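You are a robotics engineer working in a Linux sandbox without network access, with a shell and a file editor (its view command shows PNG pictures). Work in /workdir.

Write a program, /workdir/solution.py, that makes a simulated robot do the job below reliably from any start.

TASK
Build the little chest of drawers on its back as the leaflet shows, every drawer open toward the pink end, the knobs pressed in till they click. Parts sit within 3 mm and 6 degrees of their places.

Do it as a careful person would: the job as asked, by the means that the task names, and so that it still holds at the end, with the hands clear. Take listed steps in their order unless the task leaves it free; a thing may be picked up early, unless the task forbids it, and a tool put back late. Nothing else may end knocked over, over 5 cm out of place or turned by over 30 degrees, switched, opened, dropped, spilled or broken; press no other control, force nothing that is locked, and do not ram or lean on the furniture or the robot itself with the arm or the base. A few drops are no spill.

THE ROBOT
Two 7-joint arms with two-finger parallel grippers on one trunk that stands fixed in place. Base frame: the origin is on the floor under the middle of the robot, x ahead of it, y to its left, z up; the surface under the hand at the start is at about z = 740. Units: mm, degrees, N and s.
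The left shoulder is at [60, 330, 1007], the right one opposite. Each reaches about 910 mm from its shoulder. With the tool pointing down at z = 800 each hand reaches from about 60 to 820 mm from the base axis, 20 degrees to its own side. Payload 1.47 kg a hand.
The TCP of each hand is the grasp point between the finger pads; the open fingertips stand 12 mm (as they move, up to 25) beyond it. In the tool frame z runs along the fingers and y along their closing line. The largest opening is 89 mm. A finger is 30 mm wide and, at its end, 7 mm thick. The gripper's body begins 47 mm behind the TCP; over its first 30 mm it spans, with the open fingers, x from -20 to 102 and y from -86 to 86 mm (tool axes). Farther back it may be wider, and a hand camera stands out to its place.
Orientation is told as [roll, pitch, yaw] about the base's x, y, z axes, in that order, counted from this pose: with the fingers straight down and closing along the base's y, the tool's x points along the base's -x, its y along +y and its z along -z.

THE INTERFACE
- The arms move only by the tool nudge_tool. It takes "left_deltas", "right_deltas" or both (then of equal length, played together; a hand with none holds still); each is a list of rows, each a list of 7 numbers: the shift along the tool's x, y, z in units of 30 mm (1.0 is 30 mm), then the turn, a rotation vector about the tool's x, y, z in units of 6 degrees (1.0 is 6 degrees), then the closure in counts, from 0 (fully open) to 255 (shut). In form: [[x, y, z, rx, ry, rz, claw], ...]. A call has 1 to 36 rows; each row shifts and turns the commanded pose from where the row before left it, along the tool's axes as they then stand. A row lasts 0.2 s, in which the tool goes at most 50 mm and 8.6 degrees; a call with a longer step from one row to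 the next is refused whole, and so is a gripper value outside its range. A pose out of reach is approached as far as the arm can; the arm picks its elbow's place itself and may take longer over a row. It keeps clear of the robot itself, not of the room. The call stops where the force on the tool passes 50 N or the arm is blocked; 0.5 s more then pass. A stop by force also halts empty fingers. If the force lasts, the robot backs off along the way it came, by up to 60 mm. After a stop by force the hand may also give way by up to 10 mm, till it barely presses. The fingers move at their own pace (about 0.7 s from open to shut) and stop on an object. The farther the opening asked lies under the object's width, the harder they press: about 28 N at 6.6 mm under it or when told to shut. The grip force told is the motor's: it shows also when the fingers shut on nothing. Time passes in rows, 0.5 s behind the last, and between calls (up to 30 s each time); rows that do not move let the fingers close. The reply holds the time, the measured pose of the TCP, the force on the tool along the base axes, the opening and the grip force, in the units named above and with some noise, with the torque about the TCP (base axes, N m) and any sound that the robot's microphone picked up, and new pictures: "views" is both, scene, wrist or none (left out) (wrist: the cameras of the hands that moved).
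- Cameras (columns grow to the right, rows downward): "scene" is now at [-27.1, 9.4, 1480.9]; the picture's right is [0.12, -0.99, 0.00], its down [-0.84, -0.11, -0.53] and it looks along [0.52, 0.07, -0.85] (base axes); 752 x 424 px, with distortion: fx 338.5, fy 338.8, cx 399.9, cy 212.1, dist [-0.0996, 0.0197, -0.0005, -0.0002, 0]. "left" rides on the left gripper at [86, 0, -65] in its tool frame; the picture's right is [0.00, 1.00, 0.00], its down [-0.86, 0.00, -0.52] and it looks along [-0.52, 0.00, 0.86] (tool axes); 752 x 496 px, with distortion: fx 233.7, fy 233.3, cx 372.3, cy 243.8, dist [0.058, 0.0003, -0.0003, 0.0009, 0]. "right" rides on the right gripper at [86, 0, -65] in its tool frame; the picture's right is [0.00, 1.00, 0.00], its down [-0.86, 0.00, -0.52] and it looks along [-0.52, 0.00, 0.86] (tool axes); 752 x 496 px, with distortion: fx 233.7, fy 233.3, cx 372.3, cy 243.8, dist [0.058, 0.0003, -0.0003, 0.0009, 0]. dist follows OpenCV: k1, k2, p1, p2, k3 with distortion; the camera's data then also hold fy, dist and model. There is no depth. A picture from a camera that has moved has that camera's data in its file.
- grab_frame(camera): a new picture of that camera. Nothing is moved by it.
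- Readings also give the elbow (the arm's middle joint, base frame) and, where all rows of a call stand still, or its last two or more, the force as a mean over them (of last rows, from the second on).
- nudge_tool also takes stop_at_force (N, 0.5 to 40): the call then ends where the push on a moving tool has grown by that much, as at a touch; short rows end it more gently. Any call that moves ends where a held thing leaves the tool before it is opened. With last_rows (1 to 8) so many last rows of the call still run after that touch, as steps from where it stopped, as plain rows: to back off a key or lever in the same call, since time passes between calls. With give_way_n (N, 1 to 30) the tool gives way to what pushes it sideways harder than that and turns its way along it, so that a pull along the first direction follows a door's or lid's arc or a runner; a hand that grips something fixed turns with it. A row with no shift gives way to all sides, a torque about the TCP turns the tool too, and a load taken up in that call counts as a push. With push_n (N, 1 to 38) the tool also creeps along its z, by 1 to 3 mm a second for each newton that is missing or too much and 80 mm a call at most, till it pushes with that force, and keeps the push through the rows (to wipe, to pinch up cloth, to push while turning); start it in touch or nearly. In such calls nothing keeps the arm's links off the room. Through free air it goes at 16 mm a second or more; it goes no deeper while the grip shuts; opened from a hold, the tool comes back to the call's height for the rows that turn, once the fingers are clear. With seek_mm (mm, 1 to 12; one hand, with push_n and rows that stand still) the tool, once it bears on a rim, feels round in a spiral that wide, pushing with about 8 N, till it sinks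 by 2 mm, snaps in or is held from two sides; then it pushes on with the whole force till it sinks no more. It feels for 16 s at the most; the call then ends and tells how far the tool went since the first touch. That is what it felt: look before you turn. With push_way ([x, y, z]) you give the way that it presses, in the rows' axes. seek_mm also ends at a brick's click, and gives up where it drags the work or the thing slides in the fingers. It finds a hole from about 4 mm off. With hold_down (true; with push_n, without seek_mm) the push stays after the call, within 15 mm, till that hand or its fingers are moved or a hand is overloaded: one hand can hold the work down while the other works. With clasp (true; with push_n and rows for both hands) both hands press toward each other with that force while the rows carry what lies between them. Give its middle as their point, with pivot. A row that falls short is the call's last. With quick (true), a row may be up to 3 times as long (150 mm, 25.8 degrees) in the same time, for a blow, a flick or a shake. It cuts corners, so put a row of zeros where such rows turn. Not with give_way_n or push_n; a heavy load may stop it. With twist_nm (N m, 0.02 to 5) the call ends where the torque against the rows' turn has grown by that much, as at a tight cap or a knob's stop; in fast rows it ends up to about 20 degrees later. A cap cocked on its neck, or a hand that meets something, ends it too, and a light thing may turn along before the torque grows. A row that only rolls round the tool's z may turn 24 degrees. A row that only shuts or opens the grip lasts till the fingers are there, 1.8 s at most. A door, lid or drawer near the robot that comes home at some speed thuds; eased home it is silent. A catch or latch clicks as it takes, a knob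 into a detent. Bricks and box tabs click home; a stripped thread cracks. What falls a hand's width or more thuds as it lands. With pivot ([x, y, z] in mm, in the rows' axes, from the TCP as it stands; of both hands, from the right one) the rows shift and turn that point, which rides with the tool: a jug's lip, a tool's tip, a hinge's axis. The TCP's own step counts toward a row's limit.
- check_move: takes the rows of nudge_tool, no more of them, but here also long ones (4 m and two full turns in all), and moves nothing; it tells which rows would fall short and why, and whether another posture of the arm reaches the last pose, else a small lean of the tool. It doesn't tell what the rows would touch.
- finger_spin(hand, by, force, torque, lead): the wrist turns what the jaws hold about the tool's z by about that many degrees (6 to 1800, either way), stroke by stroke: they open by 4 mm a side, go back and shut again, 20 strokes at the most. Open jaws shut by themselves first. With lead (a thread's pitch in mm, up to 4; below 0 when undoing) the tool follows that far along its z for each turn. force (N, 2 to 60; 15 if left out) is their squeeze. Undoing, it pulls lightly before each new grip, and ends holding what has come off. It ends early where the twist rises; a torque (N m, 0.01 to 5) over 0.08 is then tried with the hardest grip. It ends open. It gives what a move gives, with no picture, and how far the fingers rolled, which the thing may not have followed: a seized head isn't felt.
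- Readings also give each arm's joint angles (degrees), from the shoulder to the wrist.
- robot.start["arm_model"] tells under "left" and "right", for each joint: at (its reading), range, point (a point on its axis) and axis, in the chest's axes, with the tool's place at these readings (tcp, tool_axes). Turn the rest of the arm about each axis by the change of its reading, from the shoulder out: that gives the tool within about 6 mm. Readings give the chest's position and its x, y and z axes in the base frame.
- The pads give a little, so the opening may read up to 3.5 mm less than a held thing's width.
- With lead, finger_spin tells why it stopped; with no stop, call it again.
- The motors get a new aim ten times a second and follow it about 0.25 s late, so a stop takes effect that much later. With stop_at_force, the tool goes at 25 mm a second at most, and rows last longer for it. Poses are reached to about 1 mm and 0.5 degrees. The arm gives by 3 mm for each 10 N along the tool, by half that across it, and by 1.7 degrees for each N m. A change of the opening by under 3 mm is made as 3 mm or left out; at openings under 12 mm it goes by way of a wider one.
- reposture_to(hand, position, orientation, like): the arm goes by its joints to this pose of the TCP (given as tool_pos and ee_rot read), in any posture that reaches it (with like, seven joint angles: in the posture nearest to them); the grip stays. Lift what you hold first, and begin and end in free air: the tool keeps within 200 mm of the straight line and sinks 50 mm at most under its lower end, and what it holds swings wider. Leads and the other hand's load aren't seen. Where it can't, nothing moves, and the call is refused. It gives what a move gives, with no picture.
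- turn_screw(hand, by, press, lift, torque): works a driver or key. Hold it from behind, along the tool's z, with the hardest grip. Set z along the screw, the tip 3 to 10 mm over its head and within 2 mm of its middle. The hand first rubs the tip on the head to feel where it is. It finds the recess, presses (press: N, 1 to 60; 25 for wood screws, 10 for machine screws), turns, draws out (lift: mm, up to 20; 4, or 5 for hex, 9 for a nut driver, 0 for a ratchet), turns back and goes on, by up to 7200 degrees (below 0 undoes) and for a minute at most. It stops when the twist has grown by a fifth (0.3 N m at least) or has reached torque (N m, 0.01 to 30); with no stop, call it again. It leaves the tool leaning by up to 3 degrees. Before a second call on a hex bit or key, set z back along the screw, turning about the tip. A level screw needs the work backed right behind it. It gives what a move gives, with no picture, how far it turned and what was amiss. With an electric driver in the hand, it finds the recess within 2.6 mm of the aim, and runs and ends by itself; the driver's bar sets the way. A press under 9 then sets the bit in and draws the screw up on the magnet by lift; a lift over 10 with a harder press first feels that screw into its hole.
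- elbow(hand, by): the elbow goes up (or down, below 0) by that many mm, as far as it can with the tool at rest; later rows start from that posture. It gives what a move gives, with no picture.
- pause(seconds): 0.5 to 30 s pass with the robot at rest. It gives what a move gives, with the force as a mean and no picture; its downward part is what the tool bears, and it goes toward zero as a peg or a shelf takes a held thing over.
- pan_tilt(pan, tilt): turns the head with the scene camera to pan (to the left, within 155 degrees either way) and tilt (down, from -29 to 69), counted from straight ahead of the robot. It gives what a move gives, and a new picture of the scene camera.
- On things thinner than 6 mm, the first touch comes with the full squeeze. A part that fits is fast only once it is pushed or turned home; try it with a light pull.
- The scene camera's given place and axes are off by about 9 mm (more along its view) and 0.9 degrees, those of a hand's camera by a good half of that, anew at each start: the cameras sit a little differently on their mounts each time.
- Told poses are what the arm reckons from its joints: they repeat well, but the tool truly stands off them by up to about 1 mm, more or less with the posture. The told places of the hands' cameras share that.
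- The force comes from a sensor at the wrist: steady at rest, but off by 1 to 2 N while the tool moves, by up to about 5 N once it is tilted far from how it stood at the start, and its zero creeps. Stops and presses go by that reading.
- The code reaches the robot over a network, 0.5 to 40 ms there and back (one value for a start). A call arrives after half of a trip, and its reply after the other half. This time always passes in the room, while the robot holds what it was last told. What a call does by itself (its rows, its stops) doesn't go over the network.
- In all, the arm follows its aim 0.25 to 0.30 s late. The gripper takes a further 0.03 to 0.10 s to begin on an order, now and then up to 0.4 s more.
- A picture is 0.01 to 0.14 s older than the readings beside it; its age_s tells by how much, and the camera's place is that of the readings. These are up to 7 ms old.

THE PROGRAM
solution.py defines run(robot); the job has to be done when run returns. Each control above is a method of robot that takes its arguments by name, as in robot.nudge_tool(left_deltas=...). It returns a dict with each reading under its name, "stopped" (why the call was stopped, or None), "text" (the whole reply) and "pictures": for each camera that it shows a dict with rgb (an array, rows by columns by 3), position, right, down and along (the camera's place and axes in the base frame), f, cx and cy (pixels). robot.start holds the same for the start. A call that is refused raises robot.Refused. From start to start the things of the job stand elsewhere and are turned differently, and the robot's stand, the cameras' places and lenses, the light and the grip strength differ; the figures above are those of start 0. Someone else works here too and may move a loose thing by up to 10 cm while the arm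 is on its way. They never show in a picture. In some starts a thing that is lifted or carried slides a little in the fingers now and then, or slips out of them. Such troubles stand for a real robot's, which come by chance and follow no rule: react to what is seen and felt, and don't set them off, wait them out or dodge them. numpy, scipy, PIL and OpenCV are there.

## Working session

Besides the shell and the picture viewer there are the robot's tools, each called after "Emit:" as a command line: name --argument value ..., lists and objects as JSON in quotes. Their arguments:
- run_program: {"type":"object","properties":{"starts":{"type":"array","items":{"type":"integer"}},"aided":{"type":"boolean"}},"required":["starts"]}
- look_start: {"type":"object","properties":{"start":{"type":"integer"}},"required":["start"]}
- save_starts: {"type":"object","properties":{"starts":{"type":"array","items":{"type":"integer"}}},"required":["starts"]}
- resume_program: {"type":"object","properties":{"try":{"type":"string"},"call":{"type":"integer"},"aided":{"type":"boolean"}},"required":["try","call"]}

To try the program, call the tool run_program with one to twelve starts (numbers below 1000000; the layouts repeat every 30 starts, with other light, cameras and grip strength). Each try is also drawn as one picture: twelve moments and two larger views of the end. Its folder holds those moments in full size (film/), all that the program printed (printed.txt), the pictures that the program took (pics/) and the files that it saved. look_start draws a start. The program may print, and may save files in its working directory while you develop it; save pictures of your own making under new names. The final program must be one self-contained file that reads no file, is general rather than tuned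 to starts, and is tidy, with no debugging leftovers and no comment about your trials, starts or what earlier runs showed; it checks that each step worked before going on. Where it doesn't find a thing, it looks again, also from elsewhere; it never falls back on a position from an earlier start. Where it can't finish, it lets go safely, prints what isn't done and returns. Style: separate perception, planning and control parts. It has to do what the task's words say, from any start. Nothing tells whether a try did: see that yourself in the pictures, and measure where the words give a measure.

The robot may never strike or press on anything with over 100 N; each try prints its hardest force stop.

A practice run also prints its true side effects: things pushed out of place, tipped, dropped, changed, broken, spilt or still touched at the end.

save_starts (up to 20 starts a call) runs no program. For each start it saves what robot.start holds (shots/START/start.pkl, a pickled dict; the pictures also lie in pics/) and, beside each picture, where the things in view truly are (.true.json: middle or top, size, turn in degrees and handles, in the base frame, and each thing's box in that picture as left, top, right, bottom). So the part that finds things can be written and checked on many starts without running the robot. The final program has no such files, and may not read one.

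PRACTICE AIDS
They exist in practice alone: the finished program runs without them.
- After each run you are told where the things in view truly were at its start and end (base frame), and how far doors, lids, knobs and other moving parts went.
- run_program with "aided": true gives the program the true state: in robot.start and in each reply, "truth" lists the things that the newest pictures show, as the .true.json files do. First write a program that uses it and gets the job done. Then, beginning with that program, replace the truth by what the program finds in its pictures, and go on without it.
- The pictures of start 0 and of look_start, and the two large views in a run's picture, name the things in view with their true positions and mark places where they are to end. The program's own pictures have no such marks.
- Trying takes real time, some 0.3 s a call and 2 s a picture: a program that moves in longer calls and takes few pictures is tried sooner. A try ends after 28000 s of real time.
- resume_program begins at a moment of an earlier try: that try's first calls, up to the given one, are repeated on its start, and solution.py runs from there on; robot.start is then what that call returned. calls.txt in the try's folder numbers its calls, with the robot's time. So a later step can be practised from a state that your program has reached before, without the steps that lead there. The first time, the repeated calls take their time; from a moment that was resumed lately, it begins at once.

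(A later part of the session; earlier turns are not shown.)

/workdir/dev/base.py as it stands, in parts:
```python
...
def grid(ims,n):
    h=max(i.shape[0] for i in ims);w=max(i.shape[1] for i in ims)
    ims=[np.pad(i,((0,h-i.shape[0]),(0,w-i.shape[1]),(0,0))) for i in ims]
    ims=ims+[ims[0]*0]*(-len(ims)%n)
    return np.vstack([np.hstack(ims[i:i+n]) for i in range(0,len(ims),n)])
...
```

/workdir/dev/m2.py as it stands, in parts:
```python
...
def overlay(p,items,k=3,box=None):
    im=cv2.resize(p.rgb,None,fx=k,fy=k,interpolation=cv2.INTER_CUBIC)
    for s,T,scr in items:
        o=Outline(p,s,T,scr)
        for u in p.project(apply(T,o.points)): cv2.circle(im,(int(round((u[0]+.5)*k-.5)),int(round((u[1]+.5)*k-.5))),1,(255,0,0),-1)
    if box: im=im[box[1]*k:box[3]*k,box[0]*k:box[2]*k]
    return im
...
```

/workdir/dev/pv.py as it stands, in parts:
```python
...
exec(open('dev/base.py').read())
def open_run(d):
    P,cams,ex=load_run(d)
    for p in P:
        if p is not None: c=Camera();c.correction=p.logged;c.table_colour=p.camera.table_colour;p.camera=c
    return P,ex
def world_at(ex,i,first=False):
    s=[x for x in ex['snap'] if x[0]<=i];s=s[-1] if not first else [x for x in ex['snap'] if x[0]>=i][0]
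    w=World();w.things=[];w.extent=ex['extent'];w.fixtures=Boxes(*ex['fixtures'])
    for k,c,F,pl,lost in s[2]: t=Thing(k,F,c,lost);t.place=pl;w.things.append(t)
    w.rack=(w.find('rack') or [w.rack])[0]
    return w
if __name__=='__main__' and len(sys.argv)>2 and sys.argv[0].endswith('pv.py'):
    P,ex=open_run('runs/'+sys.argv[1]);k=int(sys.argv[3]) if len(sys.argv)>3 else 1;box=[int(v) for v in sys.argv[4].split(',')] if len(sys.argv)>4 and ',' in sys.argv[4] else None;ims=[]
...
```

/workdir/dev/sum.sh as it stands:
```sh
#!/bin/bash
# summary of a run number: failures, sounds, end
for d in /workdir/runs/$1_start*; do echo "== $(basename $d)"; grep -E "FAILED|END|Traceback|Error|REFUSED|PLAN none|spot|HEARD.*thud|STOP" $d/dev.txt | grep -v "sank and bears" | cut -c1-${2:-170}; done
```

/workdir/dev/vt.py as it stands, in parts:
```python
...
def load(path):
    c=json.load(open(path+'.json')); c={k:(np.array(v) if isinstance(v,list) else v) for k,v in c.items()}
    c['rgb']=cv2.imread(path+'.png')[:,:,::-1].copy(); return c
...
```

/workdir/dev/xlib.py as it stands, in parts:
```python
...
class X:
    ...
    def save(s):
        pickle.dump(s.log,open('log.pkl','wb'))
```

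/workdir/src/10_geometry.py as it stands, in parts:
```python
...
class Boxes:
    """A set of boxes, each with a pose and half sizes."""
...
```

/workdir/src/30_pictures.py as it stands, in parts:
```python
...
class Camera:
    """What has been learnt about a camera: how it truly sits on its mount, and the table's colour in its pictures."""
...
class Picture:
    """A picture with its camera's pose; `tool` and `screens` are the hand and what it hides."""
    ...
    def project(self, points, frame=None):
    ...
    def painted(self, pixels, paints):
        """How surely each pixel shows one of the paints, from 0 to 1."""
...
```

```bash
cd /workdir && dev/sum.sh 032
```

```text
== 032_start0
 450  782s cpu 113 p102 PLAN set down knob [497.88 -49.3  747.  ] left g8 c10.4 spot [ 285. -215.  747.]
 503  867s cpu 120 p112 FAILED the fingers met something on their way round the knob
 524  906s cpu 139 p117 PLAN drag knob [ 580.06 -210.04  747.  ] right g- c9.3 spot [ 605.01 -214.13  747.  ]
 559  999s cpu 154 p124 FAILED the fingers met something on their way round the knob
 588 1064s cpu 170 p131 FAILED the fingers met something on their way round the knob
 609 1103s cpu 180 p136 PLAN set down knob [ 588.59 -219.15  747.  ] right g12 c20.6 spot [285. -65. 747.]
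 663 1196s cpu 183 p146 FAILED the knob is not in its place
 693 1253s cpu 190 p153 FAILED the knob is not in its place
 728 1326s cpu 198 p160 FAILED the knob is not in its place
 763 1397s cpu 206 p167 FAILED the knob is not in its place
 797 1468s cpu 214 p174 FAILED the knob is not in its place
 827 1526s cpu 223 p181 FAILED the knob is not in its place
 857 1583s cpu 231 p188 FAILED the knob is not in its place
 887 1641s cpu 239 p195 FAILED the knob is not in its place
 917 1698s cpu 247 p202 FAILED the knob is not in its place
 947 1757s cpu 256 p209 FAILED the knob is not in its place
 976 1812s cpu 263 p216 FAILED the knob is not in its place
1005 1870s cpu 272 p223 FAILED the knob is not in its place
1006 1872s cpu 272 p223 END ['knob', 'rack']
== 032_start1
 439  747s cpu  99 p98  REFUSED  it found no way there; nothing moved [30.1, 29.0, -2.0, 81.1, 6.9, 74.0, 54.3] [ 75.  44. -33.  95. -33. 109. 137.] [435. 165. 931.] [  0
 488  823s cpu 108 p106 STOP nudge_tool stopped in row 4 (left hand): the held thing left the tool; the commanded pose is now the measured one
 488  823s cpu 108 p106 FAILED the left hand was stopped: stopped in row 4 (left hand): the held thing left the tool; the commanded pose is now the measured one
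 509  859s cpu 125 p111 PLAN set down knob [603.9 126.1 747. ] left g33 c14.1 spot [ 335. -190.  747.]
 551  937s cpu 133 p119 PLAN set down knob [634.18 118.7  747.  ] left g22 c11.0 spot [ 335. -190.  747.]
 605 1018s cpu 136 p129 FAILED the knob is not in its place
 661 1130s cpu 151 p146 STOP reposture_to stopped (left hand): the arm was blocked (forearm on something outside); the commanded pose is now the measured one
 661 1130s cpu 151 p146 FAILED the left arm was stopped on its way: stopped (left hand): the arm was blocked (forearm on something outside); the commanded pose is now the
 714 1238s cpu 167 p163 STOP reposture_to stopped (left hand): the arm was blocked; the commanded pose is now the measured one
 714 1238s cpu 167 p163 FAILED the left arm was stopped on its way: stopped (left hand): the arm was blocked; the commanded pose is now the measured one
 767 1346s cpu 183 p180 STOP reposture_to stopped (left hand): the arm was blocked; the commanded pose is now the measured one
 767 1346s cpu 183 p180 FAILED the left arm was stopped on its way: stopped (left hand): the arm was blocked; the commanded pose is now the measured one
 820 1457s cpu 199 p197 STOP reposture_to stopped (left hand): the arm was blocked; the commanded pose is now the measured one
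 820 1457s cpu 199 p197 FAILED the left arm was stopped on its way: stopped (left hand): the arm was blocked; the commanded pose is now the measured one
 874 1569s cpu 216 p214 STOP reposture_to stopped (left hand): the arm was blocked (forearm on something outside); the commanded pose is now the measured one
 874 1569s cpu 216 p214 FAILED the left arm was stopped on its way: stopped (left hand): the arm was blocked (forearm on something outside); the commanded pose is now the
 928 1679s cpu 232 p231 STOP reposture_to stopped (left hand): the arm was blocked (forearm on something outside); the commanded pose is now the measured one
 928 1679s cpu 232 p231 FAILED the left arm was stopped on its way: stopped (left hand): the arm was blocked (forearm on something outside); the commanded pose is now the
 981 1789s cpu 249 p248 STOP reposture_to stopped (left hand): the arm was blocked; the commanded pose is now the measured one
 981 1789s cpu 249 p248 FAILED the left arm was stopped on its way: stopped (left hand): the arm was blocked; the commanded pose is now the measured one
1035 1900s cpu 266 p265 STOP reposture_to stopped (left hand): the arm was blocked (forearm on something outside); the commanded pose is now the measured one
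1035 1900s cpu 266 p265 FAILED the left arm was stopped on its way: stopped (left hand): the arm was blocked (forearm on something outside); the commanded pose is now the
1088 2011s cpu 283 p282 STOP reposture_to stopped (left hand): the arm was blocked (forearm on something outside); the commanded pose is now the measured one
1088 2011s cpu 283 p282 FAILED the left arm was stopped on its way: stopped (left hand): the arm was blocked (forearm on something outside); the commanded pose is now the
1142 2122s cpu 300 p299 STOP reposture_to stopped (left hand): the arm was blocked (forearm on something outside); the commanded pose is now the measured one
1142 2122s cpu 300 p299 FAILED the left arm was stopped on its way: stopped (left hand): the arm was blocked (forearm on something outside); the commanded pose is now the
1195 2231s cpu 317 p316 STOP reposture_to stopped (left hand): the arm was blocked; the commanded pose is now the measured one
1195 2231s cpu 317 p316 FAILED the left arm was stopped on its way: stopped (left hand): the arm was blocked; the commanded pose is now the measured one
1256 2358s cpu 337 p336 STOP reposture_to stopped (left hand): the arm was blocked; the commanded pose is now the measured one
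1256 2358s cpu 337 p336 FAILED the left arm was stopped on its way: stopped (left hand): the arm was blocked; the commanded pose is now the measured one
1257 2360s cpu 337 p336 END ['knob', 'rack']
== 032_start2
 481  811s cpu  96 p117 FAILED the knob is not in its place
 538  926s cpu 122 p134 PLAN set down knob [576.34 181.53 810.  ] left g2 c11.1 spot [ 435. -115.  747.]
 543  941s cpu 122 p136 FAILED the knob lies otherwise than thought
 548  949s cpu 124 p137 FAILED the knob lies otherwise than thought
 548  949s cpu 130 p137 PLAN set down knob [ 795.52 -196.34  747.  ] right g9 c10.0 spot [ 435. -115.  747.]
 577 1004s cpu 135 p143 FAILED the knob is not where it was
 610 1070s cpu 145 p150 REFUSED  it found no way there; nothing moved [43.0, 17.2, -2.5, 99.8, 8.0, 60.2, 114.0] [ 51.  66. -21.  52. -45. 118. 123.] [579. 148. 932.] [ -
 623 1102s cpu 145 p153 FAILED the knob is not in its place
 623 1102s cpu 149 p153 PLAN set down knob [576.64 182.13 810.  ] left g8 c12.2 spot [ 435. -115.  747.]
 627 1110s cpu 149 p154 FAILED the knob lies otherwise than thought
 627 1110s cpu 167 p154 PLAN set down knob [575.44 177.63 810.  ] left g8 c61.7 spot [ 435. -115.  747.]
 630 1131s cpu 167 p155 FAILED the knob lies otherwise than thought
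 634 1141s cpu 171 p156 FAILED the knob lies otherwise than thought
 634 1141s cpu 175 p156 PLAN set down knob [580.54 182.73 810.  ] left g8 c12.2 spot [ 435. -115.  747.]
 638 1152s cpu 175 p157 FAILED the knob lies otherwise than thought
 638 1152s cpu 182 p157 PLAN set down knob [575.44 177.33 810.  ] left g8 c61.7 spot [ 435. -115.  747.]
 641 1162s cpu 182 p158 FAILED the knob lies otherwise than thought
 645 1173s cpu 186 p159 FAILED the knob lies otherwise than thought
 645 1173s cpu 190 p159 PLAN set down knob [579.94 182.73 810.  ] left g8 c12.2 spot [ 435. -115.  747.]
 649 1184s cpu 190 p160 FAILED the knob lies otherwise than thought
 649 1184s cpu 198 p160 PLAN set down knob [575.44 177.33 810.  ] left g8 c61.7 spot [ 435. -115.  747.]
 652 1195s cpu 198 p161 FAILED the knob lies otherwise than thought
 656 1205s cpu 202 p162 FAILED the knob lies otherwise than thought
 656 1205s cpu 205 p162 PLAN set down knob [725.52 -64.02 747.  ] left g29 c20.6 spot [ 435. -115.  747.]
 665 1221s cpu 205 p164 FAILED the fingers met something on their way round the knob
 688 1266s cpu 233 p169 PLAN set down knob [725.04 -63.84 747.  ] left g4 c26.5 spot [ 435. -115.  747.]
 697 1304s cpu 233 p171 FAILED the fingers met something on their way round the knob
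 719 1348s cpu 252 p176 PLAN set down knob [725.09 -63.86 747.  ] left g30 c34.0 spot [ 435. -115.  747.]
 726 1374s cpu 253 p178 FAILED the knob lies otherwise than thought
 728 1377s cpu 322 p178 PLAN set down knob [726.29 -69.56 747.  ] right g3 c31.2 spot [ 435. -115.  747.]
 734 1421s cpu 322 p179 FAILED the knob lies otherwise than thought
 736 1423s cpu 336 p179 PLAN set down knob [724.49 -63.26 747.  ] left g30 c34.0 spot [ 435. -115.  747.]
 744 1450s cpu 336 p181 FAILED the knob is not where it was
 765 1494s cpu 354 p186 PLAN set down knob [724.98 -63.56 747.  ] left g30 c34.0 spot [ 435. -115.  747.]
 772 1521s cpu 355 p188 FAILED the knob is not where it was
 792 1563s cpu 373 p193 PLAN set down knob [725.06 -63.73 747.  ] left g30 c34.0 spot [ 435. -115.  747.]
 797 1587s cpu 373 p194 FAILED the knob lies otherwise than thought
 799 1590s cpu 395 p194 PLAN set down knob [727.46 -71.53 747.  ] right g3 c31.2 spot [ 435. -115.  747.]
 805 1623s cpu 395 p195 FAILED the knob lies otherwise than thought
 807 1626s cpu 450 p195 PLAN set down knob [724.46 -63.73 747.  ] left g30 c34.0 spot [ 435. -115.  747.]
 815 1669s cpu 451 p197 FAILED the knob is not where it was
 836 1715s cpu 469 p202 PLAN set down knob [725.09 -63.9  747.  ] left g30 c34.0 spot [ 435. -115.  747.]
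 841 1739s cpu 469 p203 FAILED the knob lies otherwise than thought
 843 1742s cpu 481 p203 PLAN set down knob [727.49 -71.7  747.  ] right g3 c31.2 spot [ 435. -115.  747.]
 851 1768s cpu 481 p205 FAILED the knob lies otherwise than thought
 853 1772s cpu 542 p205 PLAN set down knob [724.19 -63.3  747.  ] left g5 c34.0 spot [ 435. -115.  747.]
 862 1815s cpu 542 p207 FAILED the fingers met something on their way round the knob
 888 1863s cpu 551 p212 PLAN set down knob [724.94 -63.96 747.  ] left g4 c20.5 spot [ 435. -115.  747.]
 897 1883s cpu 552 p214 FAILED the fingers met something on their way round the knob
 919 1927s cpu 569 p219 PLAN set down knob [725.02 -63.9  747.  ] left g29 c26.6 spot [ 435. -115.  747.]
 929 1956s cpu 570 p221 FAILED the fingers met something on their way round the knob
 952 2002s cpu 587 p226 PLAN set down knob [725.13 -63.84 747.  ] left g30 c34.0 spot [ 435. -115.  747.]
 957 2025s cpu 587 p227 FAILED the knob lies otherwise than thought
 959 2028s cpu 601 p227 PLAN set down knob [727.23 -70.74 747.  ] right g3 c31.2 spot [ 435. -115.  747.]
 965 2054s cpu 601 p228 FAILED the knob lies otherwise than thought
 967 2057s cpu 618 p228 PLAN set down knob [724.53 -63.54 747.  ] left g30 c34.0 spot [ 435. -115.  747.]
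 975 2086s cpu 618 p230 FAILED the knob is not where it was
 996 2130s cpu 635 p235 PLAN set down knob [725.13 -63.92 747.  ] left g30 c34.0 spot [ 435. -115.  747.]
1001 2153s cpu 635 p236 FAILED the knob lies otherwise than thought
1003 2156s cpu 645 p236 PLAN set down knob [727.53 -71.72 747.  ] right g3 c31.2 spot [ 435. -115.  747.]
1011 2181s cpu 645 p238 FAILED the knob lies otherwise than thought
1022 2216s cpu 665 p240 FAILED the fingers met something on their way round the knob
1044 2259s cpu 695 p245 PLAN set down knob [725.22 -64.02 747.  ] left g5 c46.0 spot [ 435. -115.  747.]
1052 2296s cpu 695 p247 FAILED the fingers met something on their way round the knob
1057 2304s cpu 695 p247 END ['knob', 'knob', 'knob', 'rack']
```

```bash
cd /workdir && cat > dev/lg.sh <<'E'
#!/bin/bash
# lg.sh run [from call] [to call] [all]: the log without the routine lines
pat="follow|seek |STATE|calibrated|free err|  at |height "; [ -n "$4" ] && pat="STATE|calibrated|free err|follow (pink|teal|white|long|cross)|height (pink|teal|white|long|cross|sleeve)"
awk -v a=${2:-0} -v b=${3:-99999} '$1>=a && $1<=b' /workdir/runs/$1/dev.txt | grep -vE "$pat" | sed -E 's/ +[0-9]+s cpu +[0-9]+ / /; s/ P\[.*//; s/ +/ /g; s/\[ /[/g; s/ \]/]/g' | head -${N:-70} | cut -c1-150
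E
dev/lg.sh 032_start0 385 700 all
```

```text
 390 p92 at left [506. 80. 872.] q[72. 55. -25. 84. -44. 99. 135.]
 391 p93 held1 knob d[-0.18 -1.1 -1.42 0. 0. 0.] terr [-1.63 -1.69 0.75] 90.4
 391 p93 follow sleeve True m0.97 d4.0/0.2 terr [0.32 -1.32 -0.03] 0.6 
 393 p94 held1 knob d[-0.12 2.45 -1.01 -0. 0. -0.] terr [0.55 -3.5 -0.12] 90.1
 393 p94 follow sleeve True m0.92 d0.8/0.1 terr [0.27 -2.14 -0.03] 0.7 
 395 p94 guard 3 stop err[-0.17 -0.27 7.22 0.08 0.23 0.05] F[0. 1.1 0.9]
 396 p94 HEARD ['snap']
 396 p94 STOP nudge_tool stopped in row 3 (left hand): it sank and bears again, or is held from two sides; the commanded pose is now the measured one
 396 p94 press 15 {'seek_mm': 3} d[0.8 -1.1 -6.5] F[-0.5 0.9 2.2]
 399 p94 PLAN build in knob [449.12 -251.26 747.] right g0 c0.8 place [29.5 -43.] 0
 404 p94 at right [474. -255. 827.] q[13. 8. -4. 131. 4. 48. 15.]
 406 p95 follow knob True m0.75 d0.7/0.0 terr [-1.48 0.44 0.] 0.0 
 408 p96 follow knob True m0.49 d0.7/0.0 terr [-0.88 0.14 0.] 0.0 
 411 p96 shut 14.1 g27.6
 415 p96 at right [471. 175. 872.] q[58. 69. 31. 60. -100. 114. 128.]
 416 p97 held1 knob d[-0.06 -1.18 -0.48 0. 0. -0.] terr [0.65 1.4 -0.99] 90.0
 416 p97 follow sleeve True m0.85 d3.4/0.5 terr [0.22 1.15 -0.03] 0.1 
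 418 p98 held1 knob d[-0. -0. -0. 0. -0. 0.] terr [0.05 1. 0.01] 90.0
 418 p98 follow sleeve True m0.92 d0.3/0.1 terr [-0.04 1. -0.03] 0.1 
 421 p98 HEARD ['snap']
 421 p98 STOP nudge_tool stopped in row 3 (right hand): it sank and bears again, or is held from two sides; the commanded pose is now the measured one
 421 p98 press 15 {'seek_mm': 3} d[0.5 0.8 -1.8] F[0.3 -2.8 1.1]
 424 p98 PLAN build in knob [335.54 -177.36 747.] left g0 c1.0 place [-29.5 43.] 105
 430 p98 at left [353. -196. 827.] q[43. 42. 23. 83. -15. 65. 22.]
 432 p99 follow knob True m0.74 d1.8/2.0 terr [-164.26 -129.26 0.] 104.0 
 434 p100 follow knob True m0.70 d0.5/6.0 terr [-163.96 -129.26 0.] 110.0 
 437 p100 shut 14.1 g27.7
 441 p100 at left [484. 43. 872.] q[67. 57. -12. 76. -49. 108. 138.]
 442 p101 held1 knob d[-0.1 0.56 -0.86 -0. -0. 0.] terr [-23.72 -36.78 46.08] 90.2
 442 p101 follow sleeve True m0.89 d1.9/0.4 terr [-0.74 -0.73 -0.03] 0.5 
 444 p102 held1 knob d[0.01 0.24 0.08 0. 0. 0.] terr [-23.78 -36.68 10.88] 90.2
 444 p102 follow sleeve True m0.87 d0.3/0.1 terr [-0.61 -1. -0.04] 0.5 
 447 p102 HEARD ['snap']
 447 p102 STOP nudge_tool stopped in row 3 (left hand): it sank and bears again, or is held from two sides; the commanded pose is now the measured one
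 447 p102 press 15 {'seek_mm': 3} d[0.1 -0.3 -1.7] F[-0.6 1. 2.6]
 450 p102 PLAN set down knob [497.88 -49.3 747.] left g8 c10.4 spot [285. -215. 747.]
 452 p102 at left [504. -39. 827.] q[36. 29. 0. 102. 16. 49. 85.]
 454 p103 follow knob True m0.74 d1.3/2.0 terr [-0.12 -1.5 0.] 1.0 
 456 p104 follow knob True m0.66 d0.2/4.0 terr [0.48 -1.8 0.] 3.0 
 459 p104 shut 14.1 g24.8
 462 p104 at left [280. -220. 804.] q[55. 33. 11. 103. 8. 41. 104.]
 463 p105 held1 knob d[-1.56 0.88 0.33 0. -0. 0.] terr [-1.92 -2.57 0.] 65.1
 466 p105 guard 3 stop err[-0.13 -0.38 2. 0. -0.28 0.14] F[-0.1 0.5 0.1]
 470 p106 follow knob True m0.78 d3.4/0.0 terr [-1.1 -1.6 0.] 91.0 
 470 p106 PLAN build in knob [278.9 -216.6 747.] left g0 c1.4 place [29.5 43.] 120
 471 p106 at left [297. -199. 827.] q[59. 29. 5. 103. 6. 46. 105.]
 473 p107 follow knob True m0.76 d0.4/0.0 terr [-0.8 -1.9 0.] 91.0 
 475 p108 follow knob True m0.64 d0.8/2.0 terr [-1.1 -2.5 0.] 89.0 
 478 p108 shut 14.1 g28.4
 482 p108 at left [440. 73. 872.] q[73. 60. -26. 74. -31. 114. 137.]
 483 p109 held1 knob d[0. 0.5 0.03 -0. 0. -0.] terr [-0.35 -0.91 -1.94] 91.4
 483 p109 follow sleeve True m0.89 d1.0/0.3 terr [-0.56 -0.04 -0.04] 0.2 
 485 p110 held1 knob d[-0.01 -1. -0.06 -0. -0. -0.] terr [-0.36 -0.71 -1.14] 91.4
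 485 p110 follow sleeve True m0.90 d0.1/0.1 terr [-0.55 0.1 -0.04] 0.4 
 487 p110 guard 3 stop err[0.49 0.25 4.96 0.29 -0.09 0.2] F[-0.1 1.1 0.9]
 488 p110 HEARD ['snap']
 488 p110 STOP nudge_tool stopped in row 3 (left hand): it sank and bears again, or is held from two sides; the commanded pose is now the measured one
 488 p110 press 15 {'seek_mm': 3} d[-0.6 -0.7 -6.2] F[-0.8 1.2 2.3]
 491 p110 PLAN build in knob [580.06 -210.4 747.] right g0 c11.4 place [29.5 0.] 0
 497 p110 at right [561. -227. 827.] q[30. 17. -20. 124. 15. 36. 139.]
 499 p111 follow knob True m0.82 d0.7/0.0 terr [0.36 1.2 -0.] 1.0 
 501 p112 follow knob True m0.82 d0.9/0.0 terr [1.26 1.2 -0.] 1.0 
 503 p112 guard 4 stop err[-0.38 -0.95 12.06 -0.27 0.16 -0.01] F[0. 0.1 0.3]
 503 p112 FAILED the fingers met something on their way round the knob
 517 p115 anyhow knob True [579.28 -210.14 747.] up[1. -0. 0.] terr [-0.72 0.86 0.] 1.0
 524 p117 anyhow knob True [580.06 -210.04 747.] up[1. 0. 0.] terr [0.06 0.96 0.] 1.0
 524 p117 PLAN drag knob [580.06 -210.04 747.] right g- c9.3 spot [605.01 -214.13 747.]
 526 p117 at right [577. -212. 838.] q[13. 21. -0. 113. 0. 47. 103.]
 527 p117 shut 0.0 g22.4
 529 p117 guard 2 stop err[0. -0.18 4.2 0. -0. 0.1] F[0.7 -0.4 0.5]
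```

```bash
cd /workdir && N=62 dev/lg.sh 032_start0 530 700 all | grep -v "sank and bears"; python3 dev/pv.py 032_start0 112,144,146,153 1 noov
```

```text
 530 p117 press 8 {'rows': 6, 'along': array([30., -0., 0.])} d[31.6 -0.1 -12.6] F[1.5 -0.2 3.1]
 543 p120 anyhow knob True [588.25 -219.11 747.] up[1. 0. 0.] terr [-0.75 0.89 0.] 89.0
 550 p122 anyhow knob True [588.74 -219.25 747.] up[1. 0. 0.] terr [-0.26 0.75 0.] 89.0
 550 p122 PLAN build in knob [588.74 -219.25 747.] right g0 c11.2 place [29.5 0.] 0
 553 p122 at right [576. -241. 827.] q[10. 18. -2. 119. 10. 38. 120.]
 555 p123 follow knob True m0.85 d0.6/4.0 terr [-0.26 1.35 0.] 93.0 
 557 p124 follow knob True m0.83 d0.5/2.0 terr [-0.26 0.75 0.] 91.0 
 559 p124 guard 4 stop err[0.02 -0.51 3.76 0.05 0.09 -0.19] F[2.2 -0.9 0.4]
 559 p124 FAILED the fingers met something on their way round the knob
 573 p127 anyhow knob True [588.32 -218.86 747.] up[1. 0. 0.] terr [-0.68 1.14 0.] 89.0
 580 p129 anyhow knob True [588.52 -219.22 747.] up[1. 0. 0.] terr [-0.48 0.78 0.] 91.0
 580 p129 PLAN build in knob [588.52 -219.22 747.] right g1 c18.7 place [29.5 0.] 0
 582 p129 at right [577. -241. 827.] q[10. 18. -2. 119. 10. 39. 119.]
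 584 p130 follow knob True m0.84 d0.6/2.0 terr [0.12 1.08 0.] 89.0 
 586 p131 follow knob True m0.82 d0.2/2.0 terr [-0.18 1.38 0.] 91.0 
 588 p131 guard 4 stop err[0.14 -0.54 2.76 -0.23 -0.22 -0.34] F[0.1 0.3 0.7]
 588 p131 FAILED the fingers met something on their way round the knob
 602 p134 anyhow knob True [588.29 -218.85 747.] up[1. 0. 0.] terr [-0.71 1.15 0.] 89.0
 609 p136 anyhow knob True [588.59 -219.15 747.] up[1. 0. 0.] terr [-0.41 0.85 0.] 89.0
 609 p136 PLAN set down knob [588.59 -219.15 747.] right g12 c20.6 spot [285. -65. 747.]
 611 p136 at right [586. -218. 826.] q[13. 22. -0. 113. -2. 44. 44.]
 613 p137 follow knob True m0.75 d0.7/0.0 terr [-0.71 0.25 0.] 89.0 
 615 p138 follow knob True m0.71 d0.3/0.0 terr [-0.41 0.25 0.] 89.0 
 618 p138 shut 22.0 g27.4
 622 p138 at right [286. -72. 801.] q[47. -4. 1. 153. 3. 32. -135.]
 623 p139 held1 knob d[0.75 0.75 0.03 0. -0. 0.] terr [0.28 0.22 -0.5] 90.0
 626 p139 guard 3 stop err[-0.12 0.05 2. 0.2 0. -0.01] F[0.5 0.1 0.7]
 630 p140 follow knob True m0.76 d2.1/0.0 terr [-0.9 0.5 0.] 90.0 
 630 p140 PLAN build in knob [287.1 -71.5 747.] right g0 c6.7 place [29.5 0.] 0
 632 p140 at right [287. -47. 827.] q[46. -2. 7. 144. -6. 44. -32.]
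 634 p141 follow knob True m0.86 d0.7/0.0 terr [-0.3 0.2 0.] 90.0 
 636 p142 follow knob True m0.80 d0.0/0.0 terr [-0.3 0.2 0.] 90.0 
 639 p142 shut 14.1 g27.9
 643 p142 at right [448. 142. 872.] q[52. 63. 36. 74. -99. 117. 135.]
 644 p143 held1 knob d[-0.02 -0.21 -0.14 -0. 0. 0.] terr [0.27 0.51 -0.06] 122.0
 644 p143 follow sleeve True m0.89 d0.8/0.1 terr [0.07 0.63 -0.04] 0.2 
 646 p144 held1 knob d[-0.25 -0.42 -2.07 0. -0. 0.] terr [-0.83 1.01 0.04] 122.0
 646 p144 follow sleeve True m0.90 d0.2/0.1 terr [0.2 0.54 -0.04] 0.1 
 648 p144 guard 3 stop err[-0.45 -0.28 7.25 -0.25 -0.07 0.29] F[0.5 -2. 0.3]
 649 p144 HEARD ['snap']
 649 p144 press 15 {'seek_mm': 3} d[-2.6 3.6 -6.8] F[0.4 -2.6 2.1]
 663 p146 follow sleeve True m0.87 d2.0/0.0 terr [-0.82 -0.45 -0.05] 0.1 
 663 p146 height knob 0.0
 663 p146 height knob 0.0
 663 p146 height knob None
 663 p146 FAILED the knob is not in its place
 673 p149 anyhow knob True [513.36 98.22 814.] up[0. 0. -1.] terr [-0.64 -0.78 6.] 113.3
 680 p151 anyhow knob True [513.56 98.08 807.95] up[-0. -0. 1.] terr [-0.44 -0.92 -0.05] 143.2
 680 p151 follow sleeve True m0.84 d0.2/0.0 terr [-0.82 -0.3 -0.05] 0.1 
 681 p151 at left [513. 98. 903.] q[28. 11. -0. 114. 0. 55. 87.]
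 682 p151 shut 0.0 g22.8
 685 p151 press 37 {'rows': 12} d[3.7 -1.8 -0.9] F[-10.3 6.6 36.4]
 686 p151 press 2 {'rows': 6} d[-4.8 1.9 0.9] F[0.1 1.5 2.]
 693 p153 follow sleeve True m0.87 d3.6/0.0 terr [-0.82 -1.21 -0.05] 0.1 
 693 p153 height knob 0.0
 693 p153 height knob 0.0
 693 p153 height knob None
 693 p153 FAILED the knob is not in its place
```

View /workdir/v/a.png

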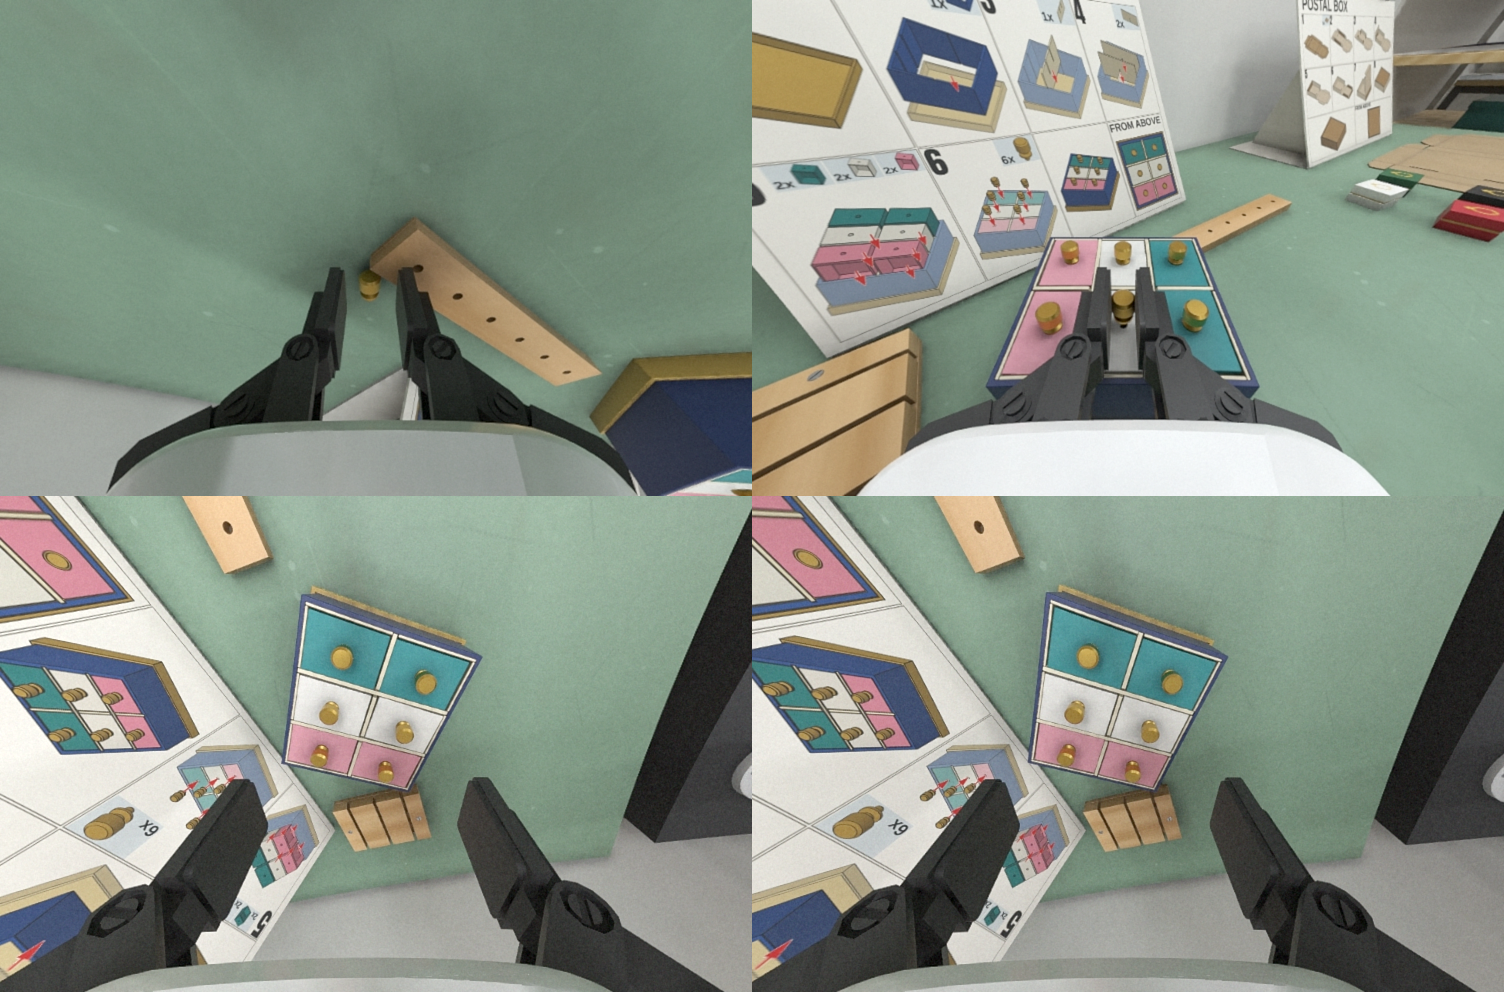

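```bash
cd /workdir && N=30 dev/lg.sh 032_start1 484 512 all | grep -v "sank and bears"; N=30 dev/lg.sh 032_start1 590 665 all | grep -v "sank and bears"; sed -n '655,662p' runs/032_start1/calls.txt; echo; N=44 dev/lg.sh 032_start2 455 545 all | grep -v "sank and bears"
```

```text
 486 p106 shut 14.1 g24.5
 488 p106 STOP nudge_tool stopped in row 4 (left hand): the held thing left the tool; the commanded pose is now the measured one
 488 p106 FAILED the left hand was stopped: stopped in row 4 (left hand): the held thing left the tool; the commanded pose is now the measured one
 502 p109 anyhow knob True [603.9 125.56 747.] up[1. 0. 0.] terr [-0.1 -0.44 0.] 90.0
 509 p111 anyhow knob True [603.9 126.1 747.] up[1. 0. 0.] terr [-0.1 0.1 0.] 90.0
 509 p111 follow knob True m0.73 d0.4/2.0 terr [-0.82 -0.3 0.] 1.0 
 509 p111 PLAN set down knob [603.9 126.1 747.] left g33 c14.1 spot [335. -190. 747.]
 512 p111 at left [609. 128. 827.] q[4. 39. 18. 86. -4. 66. -137.]
 590 p126 held1 knob d[0.05 0.39 0.4 -0. 0. -0.] terr [0.51 -0.02 -2.32] 90.3
 590 p126 follow sleeve True m0.90 d0.4/0.0 terr [-0.76 -0.97 -0.12] -0.2 
 592 p127 held1 knob d[-0.01 0.24 -0.08 -0. 0. -0.] terr [0.76 0.48 -2.32] 90.3
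 592 p127 follow sleeve True m0.74 d0.5/0.2 terr [-0.83 -1.46 -0.12] -0.4 
 594 p127 guard 3 stop err[-0.45 -0.16 4.67 0.3 0.03 -0.06] F[0.6 0.8 0.1]
 595 p127 HEARD ['snap']
 595 p127 press 15 {'seek_mm': 3} d[1. -0.1 -10.7] F[1. 0.4 0.7]
 605 p129 follow sleeve True m0.90 d0.6/0.5 terr [-0.09 -0.91 -0.13] 0.1 
 605 p129 height knob 0.0
 605 p129 height knob None
 605 p129 FAILED the knob is not in its place
 614 p132 anyhow knob False [479.45 128.97 807.87] up[0. 0. 1.] terr [-0.55 -0.03 -0.13] 90.0
 627 p136 anyhow knob False [479.45 128.97 807.87] up[0. 0. 1.] terr [-0.55 -0.03 -0.13] 90.0
 634 p138 anyhow knob False [479.45 128.97 807.87] up[0. 0. 1.] terr [-0.55 -0.03 -0.13] 90.0
 642 p140 anyhow knob False [479.45 128.97 807.87] up[0. 0. 1.] terr [-0.55 -0.03 -0.13] 90.0
 650 p143 anyhow knob False [479.45 128.97 807.87] up[0. 0. 1.] terr [-0.55 -0.03 -0.13] 90.0
 658 p146 anyhow knob False [479.45 128.97 807.87] up[0. 0. 1.] terr [-0.55 -0.03 -0.13] 90.0
 661 p146 STOP reposture_to stopped (left hand): the arm was blocked (forearm on something outside); the commanded pose is now the measured one
 661 p146 FAILED the left arm was stopped on its way: stopped (left hand): the arm was blocked (forearm on something outside); the commanded pose is n
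655 1115.0 s nudge_tool
656 1117.8 s reposture_to
657 1120.5 s reposture_to
658 1121.3 s nudge_tool
659 1126.3 s reposture_to
660 1128.6 s reposture_to
661 1130.4 s reposture_to
662 1132.7 s reposture_to

 457 p112 PLAN build in knob [715.32 -217.44 747.] right g0 c0.9 place [29.5 0.] -105
 459 p112 at right [729. -196. 827.] q[13. 59. -0. 49. -4. 77. -44.]
 461 p113 follow knob True m0.76 d0.6/0.0 terr [-0.28 -1.44 0.] 2.0 
 463 p114 follow knob True m0.79 d0.7/0.0 terr [0.02 -0.84 0.] 2.0 
 466 p114 shut 14.0 g22.4
 470 p114 at right [580. 145. 872.] q[31. 47. -7. 92. 107. 72. -139.]
 471 p115 held1 knob d[0. -0. 0. 0. 0. 0.] terr [0.64 1.46 1.47] 89.9
 471 p115 follow sleeve True m0.84 d3.4/0.2 terr [0.9 -0.96 -0.08] 0.0 
 473 p116 held1 knob d[-0.19 0.7 -1.51 0. -0. -0.] terr [0.99 0.36 1.47] 89.9
 473 p116 follow sleeve True m0.75 d0.5/0.2 terr [0.72 -0.51 -0.08] 0.2 
 475 p116 guard 3 stop err[-0.44 0.45 8.68 -0.2 -0.06 -0.13] F[-2.8 3.3 2.8]
 476 p116 press 15 {'seek_mm': 3} d[-1.3 10.1 -11.1] F[-3.1 3.4 2.4]
 477 p116 press 26 {'rows': 8} d[1.8 1.9 -1.2] F[-9. -2.5 25.]
 481 p117 follow sleeve True m0.90 d2.9/0.2 terr [-0.49 1.3 -0.08] 0.4 
 481 p117 height knob None
 481 p117 FAILED the knob is not in its place
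 495 p120 anyhow knob True [576.06 181.8 810.] up[1. 0. 0.] terr [0.06 -0.2 0.] 93.0
 502 p122 anyhow knob False [576.06 181.8 810.] up[1. 0. 0.] terr [0.06 -0.2 0.] 93.0
 514 p126 anyhow knob False [576.06 181.8 810.] up[1. 0. 0.] terr [0.06 -0.2 0.] 93.0
 523 p129 anyhow knob False [576.06 181.8 810.] up[1. 0. 0.] terr [0.06 -0.2 0.] 93.0
 531 p132 anyhow knob True [576.36 181.2 810.] up[1. 0. 0.] terr [0.36 -0.8 0.] 91.0
 538 p134 anyhow knob True [576.34 181.53 810.] up[1. 0. 0.] terr [0.34 -0.47 0.] 87.0
 538 p134 follow sleeve True m0.80 d2.0/0.3 terr [0.34 -0.58 -0.07] 0.1 
 538 p134 PLAN set down knob [576.34 181.53 810.] left g2 c11.1 spot [435. -115. 747.]
 539 p134 at left [576. 185. 889.] q[16. 18. 1. 108. -2. 56. 112.]
 541 p135 follow knob True m0.39 d0.6/4.0 terr [0.34 -0.17 0.] 91.0 
 543 p136 follow knob True m0.41 d6.4/94.0 terr [-5.96 0.43 0.] 175.0 
 543 p136 FAILED the knob lies otherwise than thought
 545 p136 PLAN build in knob [570.04 182.43 810.] left g1 c5.5 place [29.5 0.] -105
```

```bash
cd /workdir && cat > /tmp/r2.py <<'E'
exec(open('/workdir/dev/pv.py').read().split("if __name__")[0])
ims=[]
for run,idx,pt in (('032_start0',[145,146],(500,113,810)),('032_start1',[128,129],(435,157,810)),('032_start2',[115,116,117,136],(570,165,815))):
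    P,ex=open_run('runs/'+run)
    for i in idx:
        p=P[i];c=p.project(np.array([pt],float))[0].astype(int);c=np.clip(c,100,(650,395))
        box=[c[0]-100,c[1]-100,c[0]+100,c[1]+100]
        h,w=p.rgb.shape[:2];px=np.stack(np.meshgrid(np.arange(w),np.arange(h)),-1).astype(np.float32)
        m=np.repeat((255*p.painted(px,['brass'])).astype(np.uint8)[...,None],3,2)[box[1]:box[3],box[0]:box[2]]
        ims+=[overlay(p,[],2,box),cv2.resize(m,None,fx=2,fy=2)]
vt.save('v/a.png',grid(ims,4))
E
python3 /tmp/r2.py
```

```text
bash:  5317 Killed                     python3 /tmp/r2.py
```

View /workdir/v/a.png

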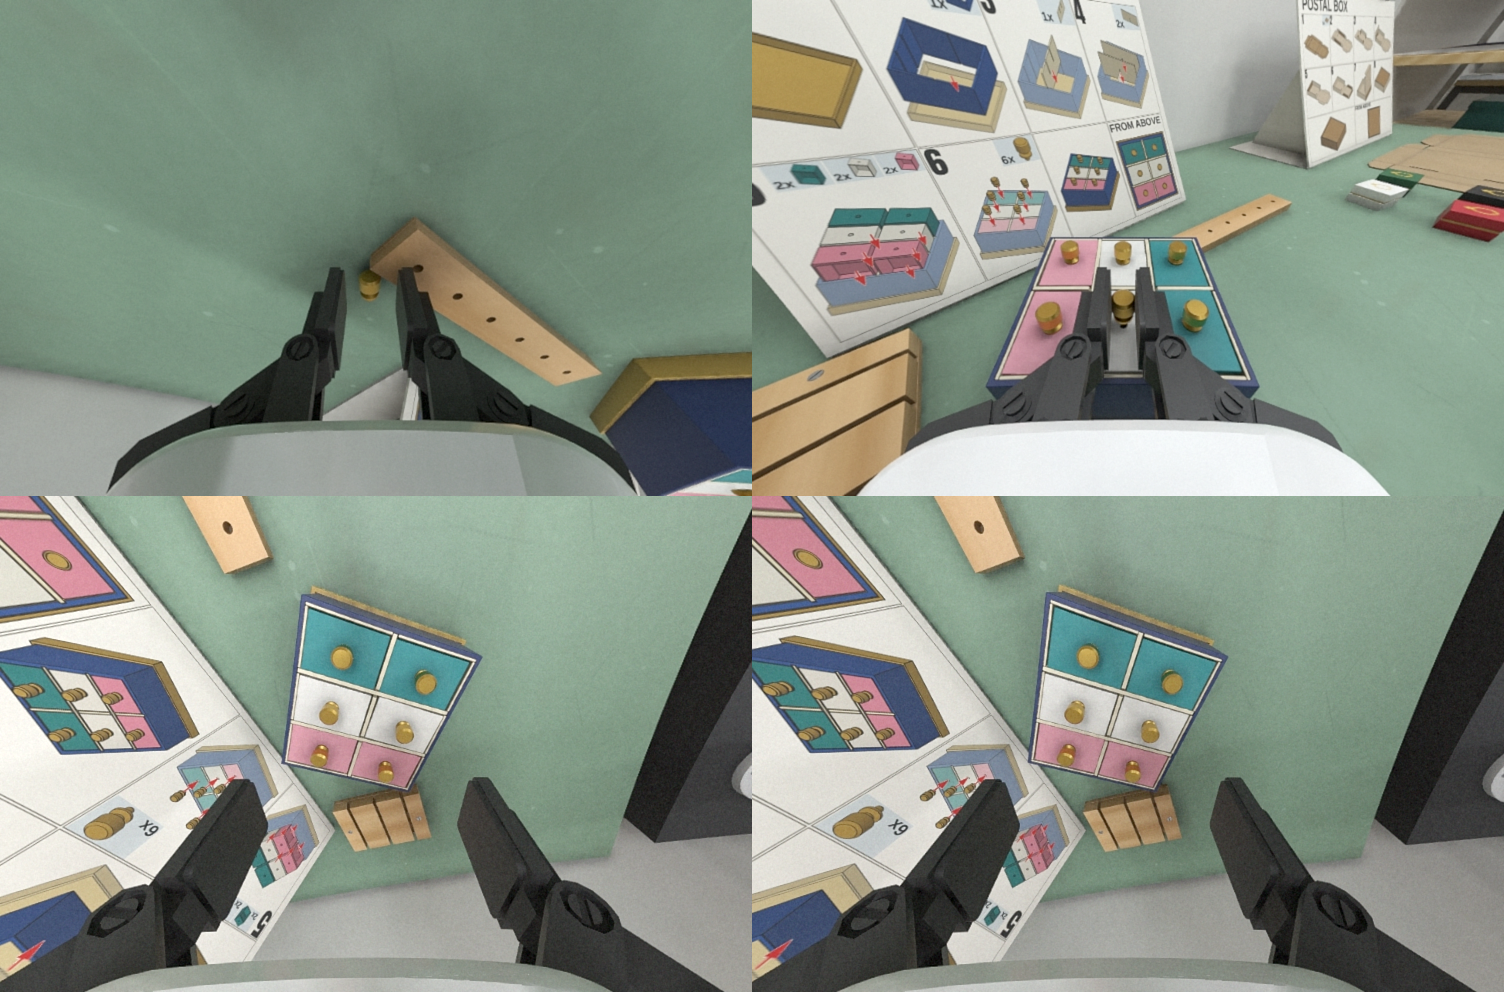

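```bash
cd /workdir && python3 - <<'E'
s=open('dev/pv.py').read()
a=s.index('def open_run');b=s.index('def world_at')
s=s[:a]+'''class Lazy:
    def __init__(s,d):
        s.log,s.ex=pickle.load(open(d+'/log.pkl','rb'));s.files=[];k=0
        files=[(f[:-5],np.array(json.load(open(f))['position'])) for f in sorted(glob.glob(d+'/pics/*.json'),key=lambda f:(int(os.path.basename(f).split('_')[0]),f)) if 'true' not in f]
        for e in s.log:
            c=[i for i,(f,p) in enumerate(files) if np.abs(p-e['position']).max()<.06 and (i>=k or 'pics/000' in f)]
            s.files.append(files[c[0]][0] if c else None);k=max(k,c[0]+1) if c else k
        try: s.cams=list(pickle.load(open(d+'/state.pkl','rb'))['states'].values())[0]['cams']
        except Exception: s.cams={}
    def __len__(s): return len(s.log)
    def __getitem__(s,i):
        e,f=s.log[i],s.files[i];c=Camera();c.correction=e['correction'];name=f.split('_')[-1]
        if name in s.cams: c.table_colour=s.cams[name][1]
        p=Picture(vt.load(f),c,e['tool'],Boxes(*e['screens']));p.name=name;p.file=f;p.index=i;return p
def open_run(d):
    P=Lazy(d);return P,P.ex
'''+s[b:]
open('dev/pv.py','w').write(s)
E
python3 /tmp/r2.py
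```

```text
(no output)
```

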